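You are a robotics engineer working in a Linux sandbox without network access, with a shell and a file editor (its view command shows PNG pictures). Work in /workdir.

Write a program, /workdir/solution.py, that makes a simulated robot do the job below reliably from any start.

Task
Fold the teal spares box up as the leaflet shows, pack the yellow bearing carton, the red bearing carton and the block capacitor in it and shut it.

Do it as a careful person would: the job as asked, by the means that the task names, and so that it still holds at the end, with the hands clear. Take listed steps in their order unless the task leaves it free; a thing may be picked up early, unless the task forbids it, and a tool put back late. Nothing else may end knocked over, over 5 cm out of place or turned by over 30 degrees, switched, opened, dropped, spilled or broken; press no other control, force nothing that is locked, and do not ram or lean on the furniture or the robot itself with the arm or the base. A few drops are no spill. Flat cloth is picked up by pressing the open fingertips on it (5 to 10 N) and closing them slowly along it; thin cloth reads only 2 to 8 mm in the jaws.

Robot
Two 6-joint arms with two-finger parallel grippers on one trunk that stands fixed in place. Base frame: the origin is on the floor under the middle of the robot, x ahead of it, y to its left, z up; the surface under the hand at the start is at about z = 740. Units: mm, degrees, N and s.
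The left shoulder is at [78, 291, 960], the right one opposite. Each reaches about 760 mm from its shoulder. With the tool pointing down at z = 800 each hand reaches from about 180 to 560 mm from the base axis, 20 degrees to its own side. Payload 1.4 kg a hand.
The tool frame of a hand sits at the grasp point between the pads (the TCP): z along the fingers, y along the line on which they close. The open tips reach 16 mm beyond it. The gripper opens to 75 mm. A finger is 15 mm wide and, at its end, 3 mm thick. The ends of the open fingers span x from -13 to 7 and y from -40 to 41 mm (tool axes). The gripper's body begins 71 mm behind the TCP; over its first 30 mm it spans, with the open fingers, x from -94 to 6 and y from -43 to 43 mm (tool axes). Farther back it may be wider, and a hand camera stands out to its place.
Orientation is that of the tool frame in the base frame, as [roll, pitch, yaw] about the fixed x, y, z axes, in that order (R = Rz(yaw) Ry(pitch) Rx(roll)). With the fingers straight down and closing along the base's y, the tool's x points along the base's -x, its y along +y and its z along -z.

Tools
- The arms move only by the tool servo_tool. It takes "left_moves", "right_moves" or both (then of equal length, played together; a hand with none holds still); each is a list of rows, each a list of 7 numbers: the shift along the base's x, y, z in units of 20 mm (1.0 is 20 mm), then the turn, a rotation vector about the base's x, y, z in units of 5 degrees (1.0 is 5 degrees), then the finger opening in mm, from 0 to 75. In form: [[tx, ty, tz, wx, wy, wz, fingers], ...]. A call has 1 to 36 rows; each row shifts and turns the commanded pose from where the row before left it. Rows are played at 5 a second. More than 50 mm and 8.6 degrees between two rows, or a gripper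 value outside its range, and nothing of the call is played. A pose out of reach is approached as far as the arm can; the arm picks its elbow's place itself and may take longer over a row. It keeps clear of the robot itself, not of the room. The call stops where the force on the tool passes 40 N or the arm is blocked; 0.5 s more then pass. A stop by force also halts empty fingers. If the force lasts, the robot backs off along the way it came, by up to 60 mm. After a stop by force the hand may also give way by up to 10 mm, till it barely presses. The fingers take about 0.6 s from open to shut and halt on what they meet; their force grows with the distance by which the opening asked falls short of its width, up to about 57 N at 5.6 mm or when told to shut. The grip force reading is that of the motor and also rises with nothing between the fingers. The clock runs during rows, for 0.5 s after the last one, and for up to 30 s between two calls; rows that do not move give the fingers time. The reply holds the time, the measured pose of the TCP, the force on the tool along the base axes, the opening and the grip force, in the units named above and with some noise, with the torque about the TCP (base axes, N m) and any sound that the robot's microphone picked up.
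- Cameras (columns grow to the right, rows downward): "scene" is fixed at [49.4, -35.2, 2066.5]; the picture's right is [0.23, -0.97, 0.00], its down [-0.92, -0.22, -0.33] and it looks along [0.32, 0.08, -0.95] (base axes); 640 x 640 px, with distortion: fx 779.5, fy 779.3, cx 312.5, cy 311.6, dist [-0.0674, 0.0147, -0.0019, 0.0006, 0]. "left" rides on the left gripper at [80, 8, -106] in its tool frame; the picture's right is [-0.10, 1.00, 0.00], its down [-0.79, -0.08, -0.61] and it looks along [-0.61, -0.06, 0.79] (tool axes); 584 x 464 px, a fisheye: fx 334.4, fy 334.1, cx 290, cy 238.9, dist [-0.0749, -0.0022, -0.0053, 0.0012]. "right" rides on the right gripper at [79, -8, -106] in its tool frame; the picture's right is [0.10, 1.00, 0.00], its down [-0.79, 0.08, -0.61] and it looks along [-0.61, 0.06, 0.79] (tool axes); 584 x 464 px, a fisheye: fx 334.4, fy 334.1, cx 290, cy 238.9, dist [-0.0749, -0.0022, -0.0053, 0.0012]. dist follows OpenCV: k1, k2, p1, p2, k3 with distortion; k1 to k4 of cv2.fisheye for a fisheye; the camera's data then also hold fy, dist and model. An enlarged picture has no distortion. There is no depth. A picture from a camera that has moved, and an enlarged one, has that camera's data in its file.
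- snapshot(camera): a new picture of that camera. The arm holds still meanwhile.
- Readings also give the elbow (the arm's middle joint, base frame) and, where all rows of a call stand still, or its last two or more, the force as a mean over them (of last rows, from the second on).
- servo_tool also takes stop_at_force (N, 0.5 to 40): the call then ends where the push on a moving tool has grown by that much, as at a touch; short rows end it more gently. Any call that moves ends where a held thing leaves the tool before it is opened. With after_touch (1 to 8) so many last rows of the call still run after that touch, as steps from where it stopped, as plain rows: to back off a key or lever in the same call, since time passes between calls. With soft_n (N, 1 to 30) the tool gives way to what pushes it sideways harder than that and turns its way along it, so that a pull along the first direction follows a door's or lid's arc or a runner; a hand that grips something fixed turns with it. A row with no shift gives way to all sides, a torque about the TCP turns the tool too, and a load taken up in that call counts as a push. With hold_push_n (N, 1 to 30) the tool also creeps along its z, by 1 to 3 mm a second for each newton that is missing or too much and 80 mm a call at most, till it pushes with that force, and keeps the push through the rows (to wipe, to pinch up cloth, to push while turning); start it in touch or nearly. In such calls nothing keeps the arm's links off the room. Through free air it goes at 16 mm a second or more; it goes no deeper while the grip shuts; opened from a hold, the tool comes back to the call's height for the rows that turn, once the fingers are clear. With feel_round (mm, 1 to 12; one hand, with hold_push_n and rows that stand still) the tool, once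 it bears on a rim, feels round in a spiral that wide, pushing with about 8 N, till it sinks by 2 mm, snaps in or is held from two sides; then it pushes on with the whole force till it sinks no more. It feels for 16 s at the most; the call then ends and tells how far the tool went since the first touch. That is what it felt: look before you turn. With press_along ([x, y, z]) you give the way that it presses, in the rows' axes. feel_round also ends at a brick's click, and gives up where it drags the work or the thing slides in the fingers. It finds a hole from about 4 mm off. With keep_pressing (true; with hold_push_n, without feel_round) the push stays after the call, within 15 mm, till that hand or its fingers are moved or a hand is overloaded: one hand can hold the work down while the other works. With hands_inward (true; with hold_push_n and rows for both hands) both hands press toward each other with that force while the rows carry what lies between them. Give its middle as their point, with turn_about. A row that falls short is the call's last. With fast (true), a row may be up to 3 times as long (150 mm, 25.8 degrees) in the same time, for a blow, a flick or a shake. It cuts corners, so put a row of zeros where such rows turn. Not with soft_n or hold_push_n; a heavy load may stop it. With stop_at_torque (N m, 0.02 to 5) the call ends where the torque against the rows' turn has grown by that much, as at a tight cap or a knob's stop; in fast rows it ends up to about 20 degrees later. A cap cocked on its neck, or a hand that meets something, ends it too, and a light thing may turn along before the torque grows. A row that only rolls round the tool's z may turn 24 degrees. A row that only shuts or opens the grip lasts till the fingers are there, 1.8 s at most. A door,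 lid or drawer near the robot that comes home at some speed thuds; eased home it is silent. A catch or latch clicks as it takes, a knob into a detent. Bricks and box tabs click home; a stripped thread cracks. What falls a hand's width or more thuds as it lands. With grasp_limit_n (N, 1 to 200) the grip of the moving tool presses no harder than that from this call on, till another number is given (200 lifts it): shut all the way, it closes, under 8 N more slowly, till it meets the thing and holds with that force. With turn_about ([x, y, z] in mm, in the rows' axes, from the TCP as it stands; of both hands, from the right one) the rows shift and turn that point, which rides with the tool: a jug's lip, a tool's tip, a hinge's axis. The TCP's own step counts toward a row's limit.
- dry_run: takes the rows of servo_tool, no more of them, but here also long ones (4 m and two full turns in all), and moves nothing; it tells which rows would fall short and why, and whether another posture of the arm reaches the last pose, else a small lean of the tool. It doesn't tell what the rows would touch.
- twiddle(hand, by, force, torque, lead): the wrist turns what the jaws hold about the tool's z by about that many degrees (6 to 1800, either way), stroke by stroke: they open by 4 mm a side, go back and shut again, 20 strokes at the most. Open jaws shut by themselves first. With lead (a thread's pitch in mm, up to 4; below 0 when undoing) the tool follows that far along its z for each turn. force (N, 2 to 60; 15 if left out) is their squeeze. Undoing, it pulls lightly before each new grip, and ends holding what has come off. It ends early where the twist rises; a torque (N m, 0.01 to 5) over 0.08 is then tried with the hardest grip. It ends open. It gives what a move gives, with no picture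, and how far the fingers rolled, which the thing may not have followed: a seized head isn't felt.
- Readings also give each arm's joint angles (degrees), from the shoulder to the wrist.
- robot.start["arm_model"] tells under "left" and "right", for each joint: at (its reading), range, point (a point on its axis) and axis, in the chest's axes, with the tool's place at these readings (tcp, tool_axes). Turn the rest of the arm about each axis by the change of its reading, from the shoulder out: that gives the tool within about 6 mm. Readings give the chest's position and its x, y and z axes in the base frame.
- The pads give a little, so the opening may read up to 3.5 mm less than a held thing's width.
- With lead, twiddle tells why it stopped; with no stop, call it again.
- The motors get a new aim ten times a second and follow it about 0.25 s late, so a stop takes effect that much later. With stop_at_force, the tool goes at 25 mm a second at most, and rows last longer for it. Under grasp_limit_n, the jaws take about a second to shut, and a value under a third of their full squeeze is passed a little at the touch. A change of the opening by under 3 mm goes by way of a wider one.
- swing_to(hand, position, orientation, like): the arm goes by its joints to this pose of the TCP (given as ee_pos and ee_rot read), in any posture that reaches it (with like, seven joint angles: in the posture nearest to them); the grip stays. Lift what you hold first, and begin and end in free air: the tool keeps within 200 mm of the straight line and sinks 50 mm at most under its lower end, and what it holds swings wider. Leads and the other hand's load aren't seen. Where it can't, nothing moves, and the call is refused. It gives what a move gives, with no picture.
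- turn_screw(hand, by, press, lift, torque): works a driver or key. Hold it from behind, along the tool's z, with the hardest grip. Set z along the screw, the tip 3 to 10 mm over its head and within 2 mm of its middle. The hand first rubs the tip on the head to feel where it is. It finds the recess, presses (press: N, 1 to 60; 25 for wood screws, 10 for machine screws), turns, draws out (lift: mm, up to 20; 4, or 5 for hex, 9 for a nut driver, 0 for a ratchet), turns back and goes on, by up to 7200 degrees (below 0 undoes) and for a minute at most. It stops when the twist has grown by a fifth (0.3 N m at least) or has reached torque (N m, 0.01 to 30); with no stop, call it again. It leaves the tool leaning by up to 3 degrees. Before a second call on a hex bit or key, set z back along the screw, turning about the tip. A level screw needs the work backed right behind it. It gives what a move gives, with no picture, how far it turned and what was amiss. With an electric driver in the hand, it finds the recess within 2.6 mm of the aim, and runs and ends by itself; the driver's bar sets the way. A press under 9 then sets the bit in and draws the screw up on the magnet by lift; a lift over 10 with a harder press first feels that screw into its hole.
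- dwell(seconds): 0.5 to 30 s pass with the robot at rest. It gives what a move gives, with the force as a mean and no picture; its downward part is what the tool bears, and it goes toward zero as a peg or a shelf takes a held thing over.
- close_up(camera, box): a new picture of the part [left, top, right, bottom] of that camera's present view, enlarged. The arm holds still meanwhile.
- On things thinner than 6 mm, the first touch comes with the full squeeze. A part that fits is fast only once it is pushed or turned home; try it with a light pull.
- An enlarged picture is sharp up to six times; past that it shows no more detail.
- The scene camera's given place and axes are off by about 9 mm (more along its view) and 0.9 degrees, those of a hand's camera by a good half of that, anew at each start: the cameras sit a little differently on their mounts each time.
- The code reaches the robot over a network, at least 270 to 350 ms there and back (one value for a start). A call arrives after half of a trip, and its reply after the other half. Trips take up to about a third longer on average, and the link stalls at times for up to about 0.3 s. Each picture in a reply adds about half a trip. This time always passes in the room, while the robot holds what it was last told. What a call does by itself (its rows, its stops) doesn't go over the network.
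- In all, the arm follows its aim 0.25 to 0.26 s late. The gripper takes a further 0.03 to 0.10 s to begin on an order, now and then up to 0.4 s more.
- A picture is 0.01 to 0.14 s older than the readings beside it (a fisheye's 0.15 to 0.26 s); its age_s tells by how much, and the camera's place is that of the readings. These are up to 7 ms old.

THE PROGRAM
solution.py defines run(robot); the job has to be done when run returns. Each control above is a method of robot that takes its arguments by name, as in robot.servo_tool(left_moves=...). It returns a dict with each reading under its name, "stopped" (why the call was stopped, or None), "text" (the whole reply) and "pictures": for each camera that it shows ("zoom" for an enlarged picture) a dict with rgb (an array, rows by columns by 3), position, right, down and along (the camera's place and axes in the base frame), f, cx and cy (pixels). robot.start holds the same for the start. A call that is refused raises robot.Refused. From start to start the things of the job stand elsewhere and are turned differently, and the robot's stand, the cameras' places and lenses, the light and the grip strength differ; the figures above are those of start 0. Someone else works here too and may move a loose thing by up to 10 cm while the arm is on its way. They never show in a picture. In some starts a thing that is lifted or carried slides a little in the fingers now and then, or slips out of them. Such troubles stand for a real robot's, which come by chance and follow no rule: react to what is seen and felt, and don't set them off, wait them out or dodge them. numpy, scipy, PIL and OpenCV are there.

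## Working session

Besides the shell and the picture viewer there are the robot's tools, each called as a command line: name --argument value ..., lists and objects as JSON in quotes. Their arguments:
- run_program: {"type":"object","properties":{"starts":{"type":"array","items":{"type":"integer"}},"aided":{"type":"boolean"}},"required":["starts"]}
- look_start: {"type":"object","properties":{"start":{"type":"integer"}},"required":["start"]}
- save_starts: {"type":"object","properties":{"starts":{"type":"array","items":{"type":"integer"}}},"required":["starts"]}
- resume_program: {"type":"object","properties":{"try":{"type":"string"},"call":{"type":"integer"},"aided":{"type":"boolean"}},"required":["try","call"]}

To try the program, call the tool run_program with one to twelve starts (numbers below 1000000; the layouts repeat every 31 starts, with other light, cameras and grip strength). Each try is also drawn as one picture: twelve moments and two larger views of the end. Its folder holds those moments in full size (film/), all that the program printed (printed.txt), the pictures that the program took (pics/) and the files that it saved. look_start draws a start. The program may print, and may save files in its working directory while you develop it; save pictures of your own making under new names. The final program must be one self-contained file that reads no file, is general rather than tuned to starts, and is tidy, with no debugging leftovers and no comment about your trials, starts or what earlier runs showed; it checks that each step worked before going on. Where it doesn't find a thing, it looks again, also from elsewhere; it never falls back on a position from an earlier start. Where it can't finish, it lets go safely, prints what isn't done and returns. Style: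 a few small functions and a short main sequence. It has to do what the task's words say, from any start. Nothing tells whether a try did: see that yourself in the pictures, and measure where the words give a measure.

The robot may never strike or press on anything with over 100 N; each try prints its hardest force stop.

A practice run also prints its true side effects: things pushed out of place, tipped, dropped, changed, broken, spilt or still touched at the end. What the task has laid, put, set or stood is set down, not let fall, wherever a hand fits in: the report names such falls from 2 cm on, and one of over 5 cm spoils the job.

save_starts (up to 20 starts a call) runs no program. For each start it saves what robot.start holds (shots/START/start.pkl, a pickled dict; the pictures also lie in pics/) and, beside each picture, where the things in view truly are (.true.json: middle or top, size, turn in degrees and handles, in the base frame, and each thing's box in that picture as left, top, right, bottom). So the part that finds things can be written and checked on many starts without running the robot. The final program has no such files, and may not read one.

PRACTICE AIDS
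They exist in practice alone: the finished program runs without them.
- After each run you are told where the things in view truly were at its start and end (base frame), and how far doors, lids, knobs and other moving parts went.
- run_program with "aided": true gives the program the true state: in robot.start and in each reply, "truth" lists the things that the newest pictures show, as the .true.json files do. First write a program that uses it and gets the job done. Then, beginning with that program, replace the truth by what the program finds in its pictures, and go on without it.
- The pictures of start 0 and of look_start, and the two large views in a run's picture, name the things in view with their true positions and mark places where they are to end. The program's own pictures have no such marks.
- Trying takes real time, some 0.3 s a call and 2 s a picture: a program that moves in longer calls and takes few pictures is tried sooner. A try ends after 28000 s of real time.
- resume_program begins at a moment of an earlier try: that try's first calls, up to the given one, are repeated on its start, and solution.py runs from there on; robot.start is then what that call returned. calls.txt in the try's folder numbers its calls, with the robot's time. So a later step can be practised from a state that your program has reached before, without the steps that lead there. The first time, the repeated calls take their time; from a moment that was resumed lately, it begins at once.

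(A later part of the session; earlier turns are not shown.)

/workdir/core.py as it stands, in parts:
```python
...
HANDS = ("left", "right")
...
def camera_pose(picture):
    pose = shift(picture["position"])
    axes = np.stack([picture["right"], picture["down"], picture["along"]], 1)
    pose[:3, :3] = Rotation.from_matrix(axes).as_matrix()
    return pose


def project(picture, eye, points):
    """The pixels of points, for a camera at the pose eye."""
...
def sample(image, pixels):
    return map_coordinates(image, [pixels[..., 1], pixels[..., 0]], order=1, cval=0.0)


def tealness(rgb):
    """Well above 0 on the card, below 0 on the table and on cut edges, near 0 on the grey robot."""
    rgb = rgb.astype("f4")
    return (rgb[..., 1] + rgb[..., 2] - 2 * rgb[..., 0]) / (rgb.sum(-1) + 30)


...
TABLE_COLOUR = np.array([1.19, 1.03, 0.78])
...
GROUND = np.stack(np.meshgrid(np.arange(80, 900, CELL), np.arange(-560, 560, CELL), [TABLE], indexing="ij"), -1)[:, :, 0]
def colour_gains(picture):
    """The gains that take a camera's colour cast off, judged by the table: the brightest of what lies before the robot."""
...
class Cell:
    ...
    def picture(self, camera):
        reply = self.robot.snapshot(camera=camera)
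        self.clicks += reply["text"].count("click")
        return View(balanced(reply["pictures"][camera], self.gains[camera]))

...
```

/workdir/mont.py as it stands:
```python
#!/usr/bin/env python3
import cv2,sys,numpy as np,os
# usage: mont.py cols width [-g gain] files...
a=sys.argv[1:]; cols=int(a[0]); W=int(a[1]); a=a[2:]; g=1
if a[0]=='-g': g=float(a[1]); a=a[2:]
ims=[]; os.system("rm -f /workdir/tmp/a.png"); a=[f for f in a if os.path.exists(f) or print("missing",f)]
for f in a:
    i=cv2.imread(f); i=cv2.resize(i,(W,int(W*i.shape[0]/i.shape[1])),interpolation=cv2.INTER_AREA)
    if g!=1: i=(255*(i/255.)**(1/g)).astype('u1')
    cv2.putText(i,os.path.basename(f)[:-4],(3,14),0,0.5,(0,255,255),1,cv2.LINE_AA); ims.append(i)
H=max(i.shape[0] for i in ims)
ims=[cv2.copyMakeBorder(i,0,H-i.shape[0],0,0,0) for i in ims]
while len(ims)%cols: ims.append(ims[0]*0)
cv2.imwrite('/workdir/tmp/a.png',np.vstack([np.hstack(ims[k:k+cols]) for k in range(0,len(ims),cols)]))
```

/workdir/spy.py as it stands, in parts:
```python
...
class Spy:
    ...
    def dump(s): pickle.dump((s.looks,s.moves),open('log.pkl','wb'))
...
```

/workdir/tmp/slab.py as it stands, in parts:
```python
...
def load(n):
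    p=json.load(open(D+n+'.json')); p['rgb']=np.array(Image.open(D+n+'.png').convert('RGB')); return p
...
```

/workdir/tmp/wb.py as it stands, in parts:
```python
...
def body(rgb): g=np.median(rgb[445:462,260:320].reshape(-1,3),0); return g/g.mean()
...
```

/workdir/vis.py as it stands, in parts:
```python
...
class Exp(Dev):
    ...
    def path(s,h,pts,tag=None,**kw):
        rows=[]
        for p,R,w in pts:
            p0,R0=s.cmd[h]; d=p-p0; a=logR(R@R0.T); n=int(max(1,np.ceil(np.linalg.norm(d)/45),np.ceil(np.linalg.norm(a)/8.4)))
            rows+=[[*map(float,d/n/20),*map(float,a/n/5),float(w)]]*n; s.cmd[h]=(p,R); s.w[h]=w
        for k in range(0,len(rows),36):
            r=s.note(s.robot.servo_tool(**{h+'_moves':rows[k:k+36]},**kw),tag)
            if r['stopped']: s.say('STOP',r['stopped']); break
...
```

```bash
cd /workdir; cat src/f_main.py; cat lk.py; cat dev_full.py; cat spy.py
```

```text
# ---------------------------------------------------------------- the job

# Where the box has to lie for the arms to reach their work: x, y and the heading of the lid.
STATIONS = np.array([[390.0, -60, -45], [362, -28, -25], [360, 45, -82], [360, 85, -82]])
# How far a panel is bent, for how many seconds and with what force, the angle that it should keep, the least that will do,
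# and how much farther it is bent if it falls short. The flap has to stay springy, as its friction keeps the lid shut.
Bend = namedtuple("Bend", "goal seconds force rest least more")
SIDE, WING, FLAP = Bend(147, 16, 13, 87, 83, 0), Bend(170, 0, 6, 96, 89, 0), Bend(105, 0, 4.5, 60, 58, 4)
# For each panel: the station, the hand, its camera's side and its pitches for nipping and for pushing, and the other
# hand's hold, which is a spot and a posture.
FLAPS = {
    "right side": (0, "right", -90, 0, -30, ((0, 10), -120, 0, 22, 180), SIDE),
    "left side": (1, "left", 90, 3, 0, ((0, -30), 0, 0, 14, -120), SIDE),
    "left wing": (3, "right", 90, 0, -30, ((200, -30), 150, 0, 24, 195), WING),
    "right wing": (3, "right", -90, -5, -30, ((200, 10), -100, 0, 28, 180), WING),
    "flap": (3, "right", -90, 5, 0, ((140, 0), 120, 0, 22, 180), FLAP)}
# For each ear: the hand, its camera's side and the other hand's hold.
EARS = {
    "left back ear": ("right", 0, ((-150, 0), -120, 0, 0, 0)),
    "right back ear": ("right", 180, ((-150, 0), -90, 0, 12, 180)),
    "left front ear": ("left", 0, ((160, 0), -150, 0, 0, 0)),
    "right front ear": ("left", 180, ((220, 0), -150, 0, 0, 0))}


def bring(cell, station):
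    """Have the box lie at a station; while its front is still flat, nothing may lie in its way."""
    def there():
        miss = cell.box.place - STATIONS[station]
        return np.linalg.norm(miss[:2]) < 20 and abs(wrap(miss[2])) < 6

    def seen_there():
        survey(cell, min(HANDS, key=lambda hand: np.linalg.norm((cell.arms[hand].pose - cell.box.frame)[:3, 3])))
        return there()

    if cell.clicks < 2:
        clear_way(cell, STATIONS[station:3])
    if not there():
        move = drag if max(cell.box.angle(f"{side} side") for side in HANDS) > 60 else slide
        persist(cell, lambda: move(cell, STATIONS[station]), seen_there, tries=16)


def seen_angle(cell, hand, name):
    survey(cell, hand)
    return cell.box.angle(name)


def find(cell, _):
    find_box(cell)
    find_items(cell)


def fold_flap(cell, name):
    station, hand, camera, nip_pitch, pitch, hold, bend = FLAPS[name]
    goal = bend.goal

    def loosen():
        bring(cell, station)
        nip(cell, name, hand, camera, nip_pitch)

    def fold():
        nonlocal goal
        if cell.box.angle(name) < 20:
            persist(cell, loosen, lambda: seen_angle(cell, hand, name) > 6.5, tries=10)
        elif cell.box.angle(name) > bend.least - 12:
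            goal += bend.more
        bring(cell, station)
        push_over(cell, (name, hand, camera, pitch), hold, goal, bend.seconds, bend.force, bend.rest)

    persist(cell, fold, lambda: seen_angle(cell, hand, name) > bend.least, tries=5)


def fold_ear(cell, name):
    def fold():
        bring(cell, 2)
        turn_ear(cell, name, *EARS[name])

    persist(cell, fold, lambda: seen_angle(cell, EARS[name][0], name) > 78)


def fold_wall(cell, name):
    def fold():
        bring(cell, 2)
        if sum(map(cell.box.angle, STRIP)) < 12:
            nip(cell, "inner wall", "left", 90, 0, lean=32)
        fold_front(cell, (name, "left", 90, -15), ((40, 0), -120, 0, 22, -60))

    def locked():
        if cell.clicks >= 2:
            cell.box.guesses.clear()
        survey(cell, "left")
        return cell.clicks >= 2

    persist(cell, fold, locked)


def pack(cell, name):
    persist(cell, lambda: put_in(cell, name), lambda: packed(cell, name), tries=5)


def shut(cell, _):
    def close():
        wall, lid = cell.box.angle("back wall"), cell.box.angle("lid")
        if wall < 20:
            bring(cell, 3)
        back, clamp = Section(cell, "back wall", "right", -90, 20), Section(cell, "front wall", "left", 90, -24)
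        if lid < 30:
            lower_lid(back, clamp)
        elif wall + lid < 145:
            lower_sprung_lid(back, clamp)
        front = Section(cell, "back wall", "left", -90, -10)
        tuck_flap(back, front, AJAR if lid < 30 else AJAR + 5)
        press_lid(front)

    def stays_shut():
        cell.send("left", Section(cell, "front wall", "left", 0, 30).finger(0, (90, 30), 0, OPEN))
        cell.robot.dwell(seconds=8)
        survey(cell, "left")
        return cell.box.angle("back wall") + cell.box.angle("lid") > 175 and cell.box.angle("flap") > 72

    cell.box.guesses = likely_angles("back wall")
    persist(cell, close, stays_shut)


STEPS = [("find", find, "box"), ("fold", fold_flap, "right side"), ("fold", fold_flap, "left side"),
         *[("fold", fold_ear, name) for name in EARS], ("fold", fold_wall, "front wall"),
         *[("fold", fold_flap, name) for name in ("left wing", "right wing", "flap")],
         *[("pack", pack, name) for name in ITEMS], ("shut", shut, "lid")]


def run(robot):
    cell = Cell(robot)
    for number, (_, step, name) in enumerate(STEPS):
        cell.box.guesses += likely_angles(name)
        try:
            step(cell, name)
        except (Trouble, Stuck) as trouble:
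            print(f"Stopped, as {trouble}. Not done:", ", ".join(f"{verb} the {name}" for verb, _, name in STEPS[number:]))
            break
    with recovering(cell):
        withdraw(cell)
        cell.travel(**HOMES)
#!/usr/bin/env python3
"""lk.py RUN:n ... : replay looks and draw them (green found, red wrong, yellow neither)"""
import sys,pickle; sys.path.insert(0,'/workdir')
from spy import *
from types import SimpleNamespace as NS
import functools,glob
@functools.cache
def looks(run): return [{**l,'run':run} for l in pickle.load(open(glob.glob(f'/workdir/runs/{run.replace("_","_start")}/log.pkl')[0],'rb'))[0]]
def old_guesses(l):
    tr=true_angles(l); names=[n for _,_,n in STEPS]; last=1
    for i,n in enumerate(names):
        if n in NAMES and (abs(tr.get(n,0))>14 or l['state'][14+NAMES.index(n)]>14 or (n=='lid' and tr.get('back wall',0)>10) or (n=='front wall' and tr.get('inner wall',0)>5)): last=i
    return [g for n in names[:last+1] for g in likely_angles(n)]
def load(l):
    pic=dict(l['pic']); pic['rgb']=cv2.imdecode(pic['rgb'],1)
    arms={h:NS(name=h,lens=l['lens'],mount=l['mount']) for h in HANDS}; T=Tracker(arms); T.state[:]=l['state']; T.cover=l['cover'].copy(); T.guesses=l.get('likely') or old_guesses(l)
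    if 'likely' not in l:
        tr=true_angles(l); pic=balanced(pic,gains(l['run'],l['hand']))
        if tr.get('flap',0)>40: T.expect_angle('flap',64,4)
        if tr.get('front wall',0)>80:
            for n,a in zip(STRIP,(89,80,100)): T.expect_angle(n,a,2)
    return T,arms[l['hand']],View(pic)
@functools.cache
def gains(run,c):
    import json
    r='/workdir/runs/'+run.replace("_","_start"); return colour_gains({**json.load(open(f'{r}/pics/000_{c}.json')),'rgb':cv2.imread(f'{r}/pics/000_{c}.png')[...,::-1]})
def true_angles(l):
    o={}
    for t in l['truth'].values():
        if 'now' in t: o[t['name'][16:].replace('lid wing','wing').replace('lid flap','flap')]=t['now']
    return o
def draw(T,arm,view,state,text=''):
    eye=T.eye(arm,view,state); im=(255*(view.picture['rgb'][...,::-1]/255)**0.7).astype('u1').copy()
    _,px,ac=view.rim(state[12:],eye); found=view.edges(px,ac,3)[1]; r,w=view.compare(state[12:],eye); im[w]=(255,0,255)
    for p,a in zip(px,found): cv2.circle(im,tuple(map(int,p)),1,(0,255,0) if a else (0,255,255),-1)
    cv2.putText(im,f'{text} {found.sum()} {w.sum()}',(4,16),0,.5,(255,255,255)); return im
def sheet(ims,cols=3):
    while len(ims)%cols: ims.append(ims[0]*0)
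    cv2.imwrite('/workdir/tmp/a.png',np.vstack([np.hstack(ims[k:k+cols]) for k in range(0,len(ims),cols)]))
if __name__=='__main__':
    ims=[]
    for a in sys.argv[1:]:
        run,n=a.split(':'); l=min(looks(run),key=lambda l:abs(l['n']-int(n))); T,arm,view=load(l)
        try: T.update(arm,view); ok='ok'
        except Trouble: ok='REJ'
        st=T.best.state; tr=true_angles(l)
        print(run,l['n'],l['hand'],ok,T.last,f(st[12:15],0),' '.join(f"{short(n)}={st[14+i]:.0f}/{tr.get(n,np.nan):.0f}" for i,n in enumerate(NAMES) if i and (abs(st[14+i]-tr.get(n,st[14+i]))>4)))
        ims.append(draw(T,arm,view,st,f'{run}:{l["n"]}'))
    sheet(ims,min(3,len(ims)))
import sys; sys.path.insert(0,'/workdir')
from spy import *
def run(robot):
    s,c=begin(robot); s.variant=start_no()%2; job(s)
"""dev harness: logs, checkpoints"""
import sys,os,re,pickle,time,copy; sys.path.insert(0,'/workdir')
import numpy as np
from core import *
import core
np.set_printoptions(precision=1,suppress=True,linewidth=220)
def start_no(): return int(re.search(r'start(\d+)',os.getcwd()).group(1))
def short(n): return ''.join(w[0] for w in n.split()) if ' ' in n else n
def f(a,p=1): return '['+' '.join(f'{x:.{p}f}' for x in a)+']'
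class Spy:
    def __init__(s,robot,n=0):
        s.r=robot; s.variant=0; s.leaf=[]; s.start=robot.start; s.n=n; s.out=open('out.txt','w'); s.last=robot.start; s.looks=[]; s.moves=[]; s.truth={}; s.t=0; s.cell=None; s.Refused=robot.Refused; s.note(robot.start)
    def __getattr__(s,k):
        fn=getattr(s.r,k)
        def call(**kw):
            r=fn(**kw); s.n+=1; s.last=r; s.t=r.get('time',s.t)
            s.note(r)
            return r
        return call
    def note(s,r):
        for t in r.get('truth',[]): s.truth[t['name']+str(t.get('size',[''])[0] if 'carton' in t['name'] else '')]=t
        t=s.truth.get('box leaflet')
        if t and (not s.leaf or s.leaf[-1][1:]!=(*t['centre'][:2],t['yaw'])): s.leaf.append((s.n,*t['centre'][:2],t['yaw']))
    def item(s,name):
        t=[t for t in s.truth.values() if t.get('size',[0])[0]==ITEMS[name].size[0]]
        return f(np.r_[t[0]['centre'],t[0]['yaw']%180,t[0]['tilt']],0) if t else '-'
    def ang(s):
        o=''
        for t in s.last.get('truth',[]):
            if t['name']=='teal spares box': o=f"box({t['centre'][0]:.0f},{t['centre'][1]:.0f},{t['centre'][2]-741:.0f},{wrap(t['yaw']+90):.0f},t{t['tilt']}) "+o
            if 'now' in t and abs(t['now'])>1.5: o+=f"{short(t['name'][16:])}={t['now']:.0f} "
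        return o
    def say(s,*a): print(f'{s.n} {s.t:.0f}s',*[f(x) if isinstance(x,np.ndarray) else f'{x:.1f}' if isinstance(x,float) else x for x in a],file=s.out,flush=True)
    def played(s,cell,routes,done):
        o=''; B=np.linalg.inv(cell.box.frame)
        for h in routes:
            a=cell.arms[h]; p=(B@a.pose)[:3,3]; o+=f" {h[0]}{f(p,0)}"+(f" e{f(p-(B@a.way.pose)[:3,3],0)}" if done else '')+f" w{a.width:.0f}"+(f" F{f(B[:3,:3]@a.way.push[:3],0)}" if a.way.push.any() else '')
            if done: s.moves.append((s.n,h,a.joints,a.wanted,a.slack.copy(),0,a.way.push,a.adrift,s.last[h+'_ft_force']))
        snd=[l for l in s.last['text'].splitlines() if re.search('sound|click|thud|short|heard|snap|micro',l,re.I)]
        s.say('  .'+o,s.ang(),(s.last['stopped'] or '')[:150],' '.join(snd)[:200])
    def looking(s,cell,hand,view):
        a=cell.arms[hand]; s.looks.append(dict(n=s.n,hand=hand,state=cell.box.state.copy(),cover=cell.box.cover.copy(),mount=a.mount,lens=a.lens,truth=copy.deepcopy(s.truth),likely=list(cell.box.guesses),pic={k:(cv2.imencode('.png',v)[1] if k=='rgb' else v) for k,v in view.picture.items()}))
    def looked(s,cell,hand):
        b=cell.box; s.looks[-1]['after']=b.state.copy(); s.say('look',hand[0],b.last[0],b.last[1],str(b.last[2]).replace(',',''),f(b.shape[:3]),'off',f(cell.arms[hand].offsets),' '.join(f'{short(n)}={b.angle(n):.0f}' for n in NAMES[1:] if abs(b.angle(n))>2))
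    def film(s,r=190,p=(0,0,20)):
        sc=s.scene; q=carry(s.cell.box.frame,p); c=project(sc,camera_pose(sc),q); k=r*sc['f']/np.linalg.norm(q-sc['position'])
        s.close_up(camera='scene',box=[int(x) for x in np.clip([c[0]-k,c[1]-k,c[0]+k,c[1]+k],0,639)]); s.say('film')
    def check(s,name):
        c=s.cell; r=c.robot; c.robot=None; pickle.dump((s.n,c,s.scene),open(f'ck_{name}.pkl','wb')); c.robot=r; s.say('=====',name); s.dump()
    def dump(s): pickle.dump((s.looks,s.moves),open('log.pkl','wb'))
def begin(robot,ck=None):
    s=Spy(robot)
    if ck:
        s.n,cell,s.scene=pickle.load(open(ck,'rb')); cell.robot=s; cell.__dict__.setdefault('items',{}); cell.__dict__.setdefault('clicks',0); cell.__dict__.setdefault('carrier',None); b=cell.box; b.shape=b.state[12:]
        for i,a in enumerate(cell.arms.values()): a.offsets=b.state[6*i:6*i+6]
    else: cell=Cell(s); s.scene={k:v for k,v in robot.start['pictures']['scene'].items() if k!='rgb'}
    s.cell=cell
    return s,cell
def steps(s,seq,after=None,tries=1):
    import traceback
    names=[n for n,_ in seq]; bad=0
    for n,fn in seq[names.index(after)+1 if after else 0:]:
        try: fn()
        except Trouble as e:
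            s.say('TROUBLE',e); bad+=1
            try: s.film(); withdraw(s.cell)
            except Trouble as e: s.say('TROUBLE2',e); break
            if bad>tries: break
        except Exception: s.say('EXC',traceback.format_exc()[-700:]); break
        s.check(n)
    s.dump()
def job(s,after=None,until=None,extra=()):
    """run core.STEPS with checkpoints"""
    import traceback
    seq=[(n.replace(' ','_').split('_bearing')[0],fn,n) for _,fn,n in STEPS]; names=[q[0] for q in seq]
    for key,fn,n in seq[names.index(after)+1 if after else 0:names.index(until)+1 if until else None]:
        s.cell.box.guesses+=likely_angles(n)
        try: fn(s.cell,n)
        except (Trouble,Stuck) as e: s.say('GAVE UP',key,e); break
        except Exception: s.say('EXC',traceback.format_exc()[-900:]); break
        s.check(key)
    else: s.say('ALL DONE')
    if not until:
        s.say('leaflet',*s.leaf)
        with recovering(s.cell): withdraw(s.cell); s.cell.travel(**HOMES)
    s.dump()
```

```bash
cd /workdir; grep -E "look|ends|TROUBLE|SURVEY|=====|GAVE" runs/057_start212/out.txt | cut -c1-200 | head -50; ./lk.py 057_212:5 057_212:49 057_212:30
```

```text
4 6s ends left [array([132.8, 229.5]), array([406. , 203.3])]
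6 9s ends left [None, array([405.7, 203.3])]
9 12s ends left [array([132.8, 229.5]), None]
12 16s ends left [array([132.8, 229.5]), array([405.8, 203.7])]
13 16s look l 134 1.5 [48] [308.9 -58.8 2.1] off [-1.0 0.1 1.0 2.7 -2.9 0.1] 
16 23s ends right [array([166.4, 218.2]), array([422.9, 239.9])]
18 26s ends right [array([166.3, 218.2]), array([423. , 240.1])]
19 26s look r 160 0.6 [19] [324.3 -49.5 3.0] off [1.5 -0.4 0.4 -2.4 -1.3 -0.7] 
19 26s ===== box
49 84s look l 38 8.8 [319 319 213 86] [221.9 -17.2 -13.4] off [1.4 0.2 0.7 2.8 -2.8 1.1] rs=97
49 84s TROUBLE the box is not where it was (38, 8.8, [319, 319, 213, 86])
52 89s look l 50 13.6 [261 261 281 68] [220.0 -17.1 -13.2] off [1.5 0.1 0.6 2.7 -2.9 1.4] rs=65
56 101s TROUBLE the box does not show as expected (24, 8.4, [175, 175, 177])
59 106s look l 129 11.8 [254 254 245 0] [321.2 -47.3 3.1] off [1.5 0.1 0.5 2.7 -2.7 1.4] 
61 110s look l 88 9.5 [199 199 207] [322.4 -47.3 3.6] off [1.3 -0.1 0.7 2.7 -2.7 1.0] 
62 110s look r 99 1.1 [27] [324.7 -50.3 4.5] off [1.8 -0.7 0.6 -2.5 -1.6 -2.0] 
67 121s look r 97 0.7 [16] [321.8 -66.2 -7.8] off [1.8 -0.7 0.3 -2.4 -1.6 -2.1] 
69 125s look l 52 7.9 [225 225 202 102] [274.9 -58.8 -7.0] off [1.4 0.2 0.6 2.9 -2.7 0.0] rs=108
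69 125s TROUBLE the box is not where it was (52, 7.9, [225, 225, 202, 102])
72 130s look l 85 11.9 [261 261 274] [273.2 -54.3 -7.2] off [1.5 0.1 2.3 2.1 -2.8 -0.3] rs=103
74 134s look l 101 6.0 [201 202 163 0] [319.1 -62.9 -7.2] off [1.5 -1.1 2.7 1.7 -2.8 -0.5] 
74 134s TROUBLE the box is not where it was (101, 6.0, [201, 202, 163, 0])
77 140s look r 128 0.3 [6] [319.7 -63.0 -7.1] off [2.5 -0.5 0.1 -2.3 -1.6 -2.0] 
79 143s look l 55 10.5 [285 285 261 102] [274.7 -55.3 -6.1] off [1.6 -1.0 2.8 1.8 -2.8 -0.6] rs=108
79 143s TROUBLE the box is not where it was (55, 10.5, [285, 285, 261, 102])
82 148s look l 84 11.3 [245 244 257] [273.5 -51.9 -6.5] off [1.7 -1.0 4.3 1.0 -2.8 -0.9] rs=104
84 151s look l 44 10.9 [251 251 246] [174.7 -40.9 -3.6] off [1.8 -0.7 4.4 1.0 -2.6 -0.8] rs=104
84 151s TROUBLE the box is not where it was (44, 10.9, [251, 251, 246])
87 156s look l 73 13.0 [231 231 279] [177.5 -41.2 -4.9] off [1.8 -0.7 4.3 1.1 -2.5 -0.8] rs=104
87 156s TROUBLE the blank cannot be reached with both hands (73, 13.0, [231, 231, 279])
90 160s look l 69 15.7 [276 275 297] [177.0 -41.8 -4.3] off [1.8 -0.5 4.5 0.9 -2.0 -0.7] rs=104
90 160s TROUBLE the blank cannot be reached with both hands (69, 15.7, [276, 275, 297])
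93 164s look l 118 14.8 [299 299 298] [302.6 -54.6 -6.8] off [1.6 -1.0 4.4 0.3 -3.1 -0.8] rs=103
95 168s look l 40 11.9 [286 286 270] [208.5 -45.2 -4.1] off [1.6 -0.7 4.3 0.4 -3.1 -0.7] rs=103
95 168s TROUBLE the box is not where it was (40, 11.9, [286, 286, 270])
98 173s look r 138 0.5 [199 191 27 0] [318.3 -60.2 -6.7] off [2.9 -0.4 -0.1 -2.3 -1.6 -1.9] 
100 180s look l 58 9.2 [254 254 223 102] [246.6 -49.6 -6.6] off [1.7 -1.0 4.2 0.3 -3.1 -0.7] rs=113
100 180s TROUBLE the box is not where it was (58, 9.2, [254, 254, 223, 102])
103 185s look l 69 10.9 [229 228 232] [244.8 -46.0 -6.3] off [1.6 -0.9 5.6 0.0 -3.1 -0.9] rs=109
105 189s look l 48 8.9 [238 238 215] [265.2 -44.3 -8.6] off [1.6 -2.0 6.2 -0.2 -2.9 -1.1] rs=112
106 189s look r 61 2.2 [66 14] [270.6 -52.1 -7.0] off [3.7 -0.0 -0.3 -2.0 -1.8 -1.8] rs=13
111 204s look l 133 0.0 [123 15] [375.7 -106.8 -26.6] off [1.9 -2.0 5.3 0.0 -3.3 -2.0] 
113 209s look l 146 3.2 [109 109 105] [365.3 -92.3 -26.9] off [1.8 -2.3 5.2 0.9 -3.4 -2.2] 
114 209s look r 90 0.0 [3] [365.5 -92.4 -26.9] off [4.1 0.1 -0.6 -2.1 -1.7 -2.3] 
119 221s look l 149 3.0 [90 90 98] [379.2 -70.9 -42.5] off [1.8 -2.2 4.9 0.8 -3.2 -2.3] 
121 226s look r 140 0.5 [14] [379.0 -68.8 -42.8] off [4.0 0.0 -0.8 -1.8 -1.4 -2.0] 
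128 240s look r 99 0.5 [17] [377.7 -70.4 -42.8] off [4.1 0.1 -1.0 -1.8 -1.4 -2.0] rs=4
130 242s look r 139 0.4 [11] [377.9 -70.5 -42.8] off [4.1 0.2 -1.1 -1.5 -1.3 -2.0] rs=3
134 250s TROUBLE a move was stopped: stopped in row 5 (right hand): the force on the tool passed its limit at 40 N (the readings are from after the stop); the commanded pose is now the measured one (1
137 254s look r 160 0.4 [16] [379.9 -67.8 -43.2] off [4.0 0.1 -1.1 -1.3 -1.4 -2.1] rs=4
057_212 13 left ok (134, 1.5, [48]) [309 -59 2] 
057_212 49 left ok (38, 8.8, [319, 319, 213, 86]) [222 -17 -13] rs=97/-0
057_212 19 right ok (160, 0.6, [19]) [324 -49 3] 
```

View /workdir/tmp/a.png

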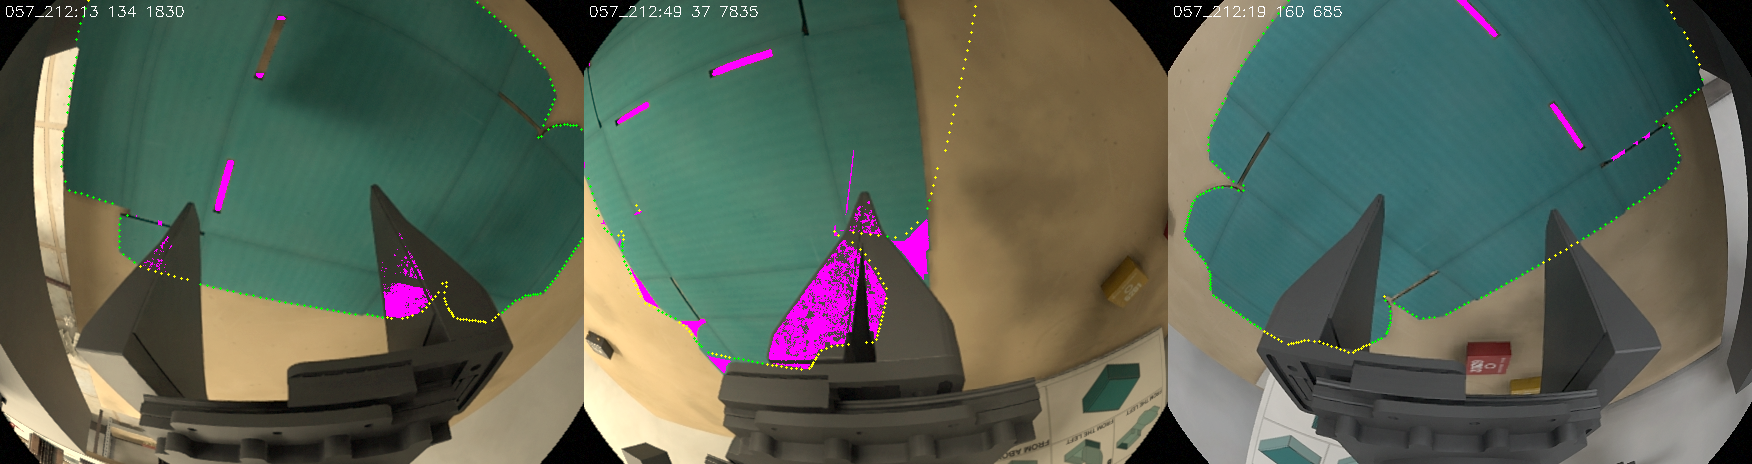

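```bash
cd /workdir; cat > tmp/gain.py <<'E'
import sys,glob,json; sys.path.insert(0,'/workdir')
from core import *
np.set_printoptions(precision=2,suppress=True,linewidth=200)
seen={}
for r in sorted(glob.glob('runs/0*_start*')):
    n=int(r.split('start')[1])
    if n in seen: continue
    try: P={c:{**json.load(open(f'{r}/pics/000_{c}.json')),'rgb':cv2.imread(f'{r}/pics/000_{c}.png')[...,::-1]} for c in ('left','right','scene')}
    except Exception as e: continue
    seen[n]=P
import pickle
for d in glob.glob('shots/*/start.pkl'):
    n=int(d.split('/')[1]); seen[n]=pickle.load(open(d,'rb'))['pictures']
pickle.dump(seen,open('tmp/starts.pkl','wb'))
rows=[]
for n,P in sorted(seen.items()):
    for c in HANDS:
        p=P[c]; g=colour_gains(p); body=p['rgb'][415:460,180:420].reshape(-1,3).astype('f4'); m=body.mean(0)
        b=m*g; rows.append((float((b[1]+b[2]-2*b[0])/b.sum()),n,c,g,m,b/b.mean()))
rows.sort(key=lambda r:r[0])
print(len(rows))
for r in rows[:12]+rows[len(rows)//2:len(rows)//2+2]+rows[-12:]: print(round(r[0],3),*r[1:])
E
python3 tmp/gain.py; ./mont.py 3 580 runs/057_start212/pics/000_{left,right,scene}.png
```

```text
110
-0.14 212 left [1.19 1.03 0.78] [28.2  30.   30.51] [1.14 1.05 0.81]
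-0.061 2 right [1.06 0.99 0.92] [63.78 65.44 64.03] [1.06 1.02 0.92]
-0.036 2 left [0.96 1.02 1.04] [50.81 46.18 43.19] [1.04 1.   0.96]
-0.026 168 left [1.02 1.   0.97] [51.   50.93 50.61] [1.03 1.01 0.97]
-0.026 25 left [1. 1. 1.] [47.94 47.47 44.73] [1.03 1.02 0.96]
-0.025 177 left [0.98 1.01 1.02] [36.08 34.1  33.04] [1.02 1.   0.97]
-0.023 174 right [0.94 1.01 1.11] [49.35 44.97 39.61] [1.02 1.   0.97]
-0.023 9 left [0.96 1.02 1.04] [48.93 45.56 43.18] [1.02 1.   0.97]
-0.022 7 left [0.96 0.99 1.08] [46.53 44.01 39.24] [1.02 1.   0.98]
-0.021 168 right [1.01 1.01 0.98] [53.37 52.3  52.23] [1.02 1.01 0.97]
-0.02 174 left [0.96 1.   1.07] [46.91 44.01 39.96] [1.02 1.01 0.97]
-0.019 25 right [1.   0.99 1.02] [60.37 60.58 56.34] [1.02 1.01 0.97]
0.003 13 right [0.98 1.   1.02] [48.17 47.21 46.61] [1.   1.   1.01]
0.003 164 left [0.97 1.   1.05] [79.26 76.77 74.06] [1.   0.99 1.01]
0.018 163 right [0.94 1.01 1.1 ] [34.57 32.58 30.65] [0.98 1.   1.02]
0.018 8 right [1.01 0.98 1.01] [40.68 42.76 42.22] [0.98 1.   1.02]
0.018 167 left [0.97 1.   1.04] [54.81 54.14 52.95] [0.98 1.   1.02]
0.019 28 right [1.   0.99 1.01] [40.42 41.54 41.38] [0.98 1.   1.02]
0.019 24 right [0.96 0.99 1.07] [34.29 33.68 32.18] [0.98 1.   1.02]
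0.021 169 right [1.02 0.98 0.99] [45.76 48.58 49.04] [0.98 1.   1.02]
0.022 162 right [0.99 0.99 1.03] [37.83 38.33 37.77] [0.98 1.   1.02]
0.022 15 right [0.99 1.   1.02] [39.74 39.93 40.29] [0.98 1.   1.03]
0.024 17 right [0.96 0.98 1.09] [40.14 40.01 37.31] [0.98 0.99 1.03]
0.024 17 left [0.97 0.99 1.07] [32.93 32.86 31.49] [0.98 0.99 1.03]
0.03 23 right [0.96 1.01 1.05] [47.39 46.22 46.65] [0.97 0.99 1.04]
0.04 23 left [0.97 1.   1.05] [36.22 36.57 36.48] [0.96 1.   1.04]
```

View /workdir/tmp/a.png

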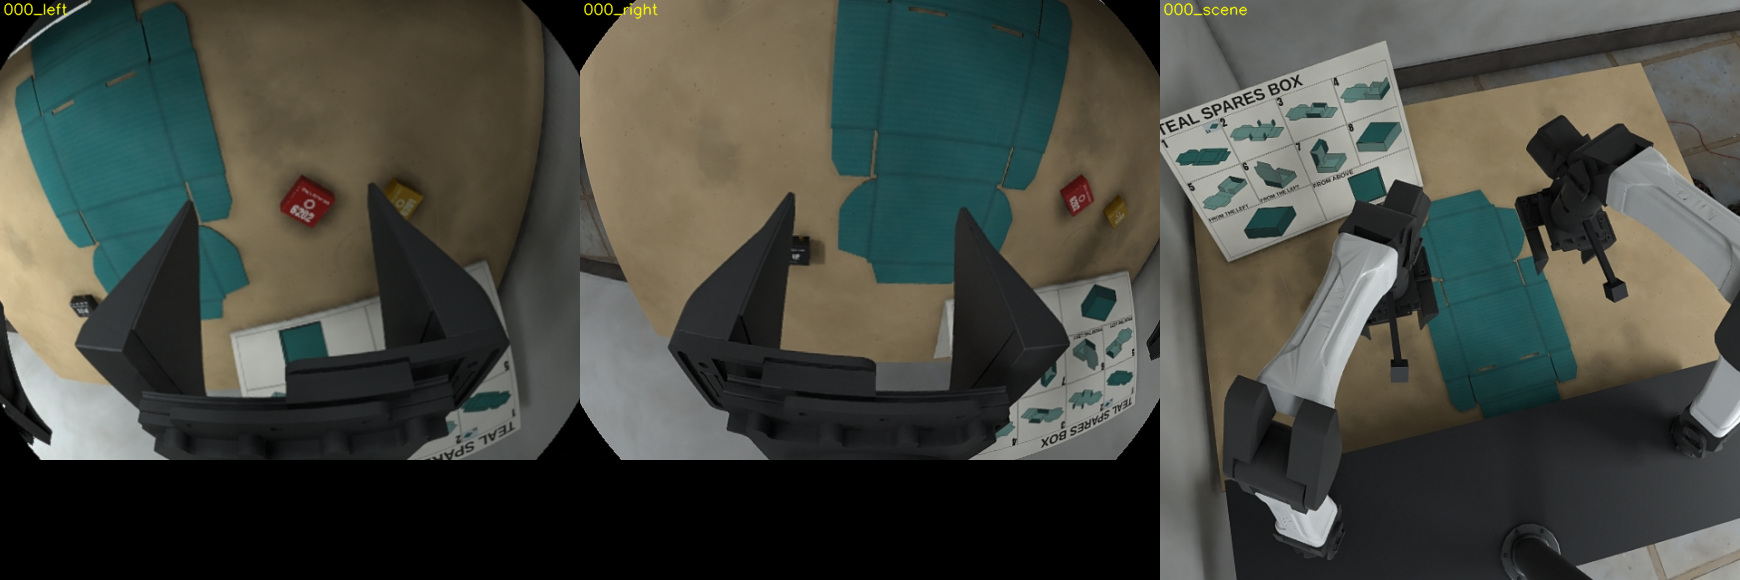

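```bash
cd /workdir; cat > tmp/gain2.py <<'E'
import sys,pickle; sys.path.insert(0,'/workdir')
from core import *
np.set_printoptions(precision=2,suppress=True,linewidth=200)
seen=pickle.load(open('tmp/starts.pkl','rb'))
def gains2(picture):
    pixels = project(picture, camera_pose(picture), GROUND[30:125, 40:240].reshape(-1, 3))
    smooth = cv2.blur(picture["rgb"].astype("f4"), (5, 5))
    rgb = np.stack([sample(smooth[..., colour], pixels) for colour in range(3)], 1)
    rgb = rgb[rgb.min(1) > 5]
    warmth = -tealness(rgb)
    sel = np.abs(warmth - np.percentile(warmth, 92)) < 0.05
    table = np.median(rgb[sel], 0)
    return TABLE_COLOUR * table.mean() / table, sel.mean()
rows=[]
for n,P in sorted(seen.items()):
    for c in P:
        p=P[c]; g=colour_gains(p); g2,sh=gains2(p); m=p['rgb'][415:460,180:420].reshape(-1,3).astype('f4').mean(0)
        b=m*g2; rows.append((float(np.abs(g-g2).max()),n,c,g,g2,round(sh,2),round(float((b[1]+b[2]-2*b[0])/b.sum()),3) if c!='scene' else 0))
rows.sort(key=lambda r:-r[0]); print(len(rows))
for r in rows[:14]+rows[len(rows)//2:len(rows)//2+1]: print(round(r[0],3),*r[1:])
print('share',sorted((r[5],r[1],r[2]) for r in rows)[:8]); print('body',sorted((r[6],r[1],r[2]) for r in rows)[:5],sorted((r[6],r[1],r[2]) for r in rows)[-5:])
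print(sorted(seen))
E
python3 tmp/gain2.py; ls runs | head -3; ls runs | wc -l
```

```text
165
0.211 212 left [1.19 1.03 0.78] [1.02 0.99 1.  ] 0.57 0.029
0.153 166 scene [1.03 1.   0.95] [0.94 1.   1.11] 0.26 0
0.125 14 scene [1.11 1.01 0.86] [1.01 1.   0.99] 0.46 0
0.122 169 scene [1.07 1.01 0.9 ] [0.98 1.   1.02] 0.29 0
0.116 0 scene [1.14 0.97 0.87] [1.02 0.99 0.98] 0.4 0
0.093 2 right [1.06 0.99 0.92] [1.   0.98 1.02] 0.54 0.007
0.08 185 scene [1.03 0.99 0.97] [0.98 0.99 1.05] 0.36 0
0.072 178 scene [1.01 0.99 0.99] [0.97 0.99 1.06] 0.39 0
0.071 3 scene [1.06 1.04 0.88] [1.02 1.02 0.96] 0.26 0
0.067 23 scene [1.   1.01 0.99] [0.97 1.   1.06] 0.44 0
0.062 26 scene [1.03 1.01 0.95] [1.   0.99 1.01] 0.25 0
0.061 212 scene [1.07 0.98 0.93] [1.01 0.99 1.  ] 0.37 0
0.058 189 scene [0.99 0.97 1.05] [0.96 0.98 1.11] 0.29 0
0.056 22 scene [1.03 1.02 0.94] [0.99 1.01 1.  ] 0.36 0
0.011 4 left [0.99 0.99 1.02] [0.99 0.99 1.03] 0.63 0.004
share [(np.float64(0.25), 26, 'scene'), (np.float64(0.26), 3, 'scene'), (np.float64(0.26), 166, 'scene'), (np.float64(0.27), 24, 'scene'), (np.float64(0.28), 171, 'scene'), (np.float64(0.29), 169, 'scene'), (np.float64(0.29), 189, 'scene'), (np.float64(0.3), 4, 'scene')]
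body [(-0.023, 25, 'left'), (-0.019, 168, 'left'), (-0.018, 7, 'left'), (-0.014, 9, 'left'), (-0.013, 2, 'left')] [(0.029, 17, 'right'), (0.029, 212, 'left'), (0.035, 17, 'left'), (0.036, 23, 'right'), (0.042, 23, 'left')]
[0, 1, 2, 3, 4, 5, 6, 7, 8, 9, 10, 11, 12, 13, 14, 15, 16, 17, 18, 19, 20, 21, 22, 23, 24, 25, 26, 27, 28, 29, 30, 160, 161, 162, 163, 164, 165, 166, 167, 168, 169, 170, 171, 172, 173, 174, 175, 176, 177, 178, 180, 185, 188, 189, 212]
003_start0
004_start8
005_start0
152
```

save_starts --starts '[80,500,501,502,503,504,505,506,507,508,509,510,511,512,513,514,515,516,517,518]'

```text
shots/80: start.pkl, pics/000_scene.true.json, pics/000_right.true.json, pics/000_left.true.json
shots/500: start.pkl, pics/000_scene.true.json, pics/000_right.true.json, pics/000_left.true.json
shots/501: start.pkl, pics/000_scene.true.json, pics/000_right.true.json, pics/000_left.true.json
shots/502: start.pkl, pics/000_scene.true.json, pics/000_right.true.json, pics/000_left.true.json
shots/503: start.pkl, pics/000_scene.true.json, pics/000_right.true.json, pics/000_left.true.json
shots/504: start.pkl, pics/000_scene.true.json, pics/000_right.true.json, pics/000_left.true.json
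shots/505: start.pkl, pics/000_scene.true.json, pics/000_right.true.json, pics/000_left.true.json
shots/506: start.pkl, pics/000_scene.true.json, pics/000_right.true.json, pics/000_left.true.json
shots/507: start.pkl, pics/000_scene.true.json, pics/000_right.true.json, pics/000_left.true.json
shots/508: start.pkl, pics/000_scene.true.json, pics/000_right.true.json, pics/000_left.true.json
shots/509: start.pkl, pics/000_scene.true.json, pics/000_right.true.json, pics/000_left.true.json
shots/510: start.pkl, pics/000_scene.true.json, pics/000_right.true.json, pics/000_left.true.json
shots/511: start.pkl, pics/000_scene.true.json, pics/000_right.true.json, pics/000_left.true.json
shots/512: start.pkl, pics/000_scene.true.json, pics/000_right.true.json, pics/000_left.true.json
shots/513: start.pkl, pics/000_scene.true.json, pics/000_right.true.json, pics/000_left.true.json
shots/514: start.pkl, pics/000_scene.true.json, pics/000_right.true.json, pics/000_left.true.json
shots/515: start.pkl, pics/000_scene.true.json, pics/000_right.true.json, pics/000_left.true.json
shots/516: start.pkl, pics/000_scene.true.json, pics/000_right.true.json, pics/000_left.true.json
shots/517: start.pkl, pics/000_scene.true.json, pics/000_right.true.json, pics/000_left.true.json
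shots/518: start.pkl, pics/000_scene.true.json, pics/000_right.true.json, pics/000_left.true.json
```

save_starts --starts '[519,520,521,522,523,524,525,526,527,528,529,530,531,532,533,534,535,536,537,538]'

```text
shots/519: start.pkl, pics/000_scene.true.json, pics/000_right.true.json, pics/000_left.true.json
shots/520: start.pkl, pics/000_scene.true.json, pics/000_right.true.json, pics/000_left.true.json
shots/521: start.pkl, pics/000_scene.true.json, pics/000_right.true.json, pics/000_left.true.json
shots/522: start.pkl, pics/000_scene.true.json, pics/000_right.true.json, pics/000_left.true.json
shots/523: start.pkl, pics/000_scene.true.json, pics/000_right.true.json, pics/000_left.true.json
shots/524: start.pkl, pics/000_scene.true.json, pics/000_right.true.json, pics/000_left.true.json
shots/525: start.pkl, pics/000_scene.true.json, pics/000_right.true.json, pics/000_left.true.json
shots/526: start.pkl, pics/000_scene.true.json, pics/000_right.true.json, pics/000_left.true.json
shots/527: start.pkl, pics/000_scene.true.json, pics/000_right.true.json, pics/000_left.true.json
shots/528: start.pkl, pics/000_scene.true.json, pics/000_right.true.json, pics/000_left.true.json
shots/529: start.pkl, pics/000_scene.true.json, pics/000_right.true.json, pics/000_left.true.json
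shots/530: start.pkl, pics/000_scene.true.json, pics/000_right.true.json, pics/000_left.true.json
shots/531: start.pkl, pics/000_scene.true.json, pics/000_right.true.json, pics/000_left.true.json
shots/532: start.pkl, pics/000_scene.true.json, pics/000_right.true.json, pics/000_left.true.json
shots/533: start.pkl, pics/000_scene.true.json, pics/000_right.true.json, pics/000_left.true.json
shots/534: start.pkl, pics/000_scene.true.json, pics/000_right.true.json, pics/000_left.true.json
shots/535: start.pkl, pics/000_scene.true.json, pics/000_right.true.json, pics/000_left.true.json
shots/536: start.pkl, pics/000_scene.true.json, pics/000_right.true.json, pics/000_left.true.json
shots/537: start.pkl, pics/000_scene.true.json, pics/000_right.true.json, pics/000_left.true.json
shots/538: start.pkl, pics/000_scene.true.json, pics/000_right.true.json, pics/000_left.true.json
```

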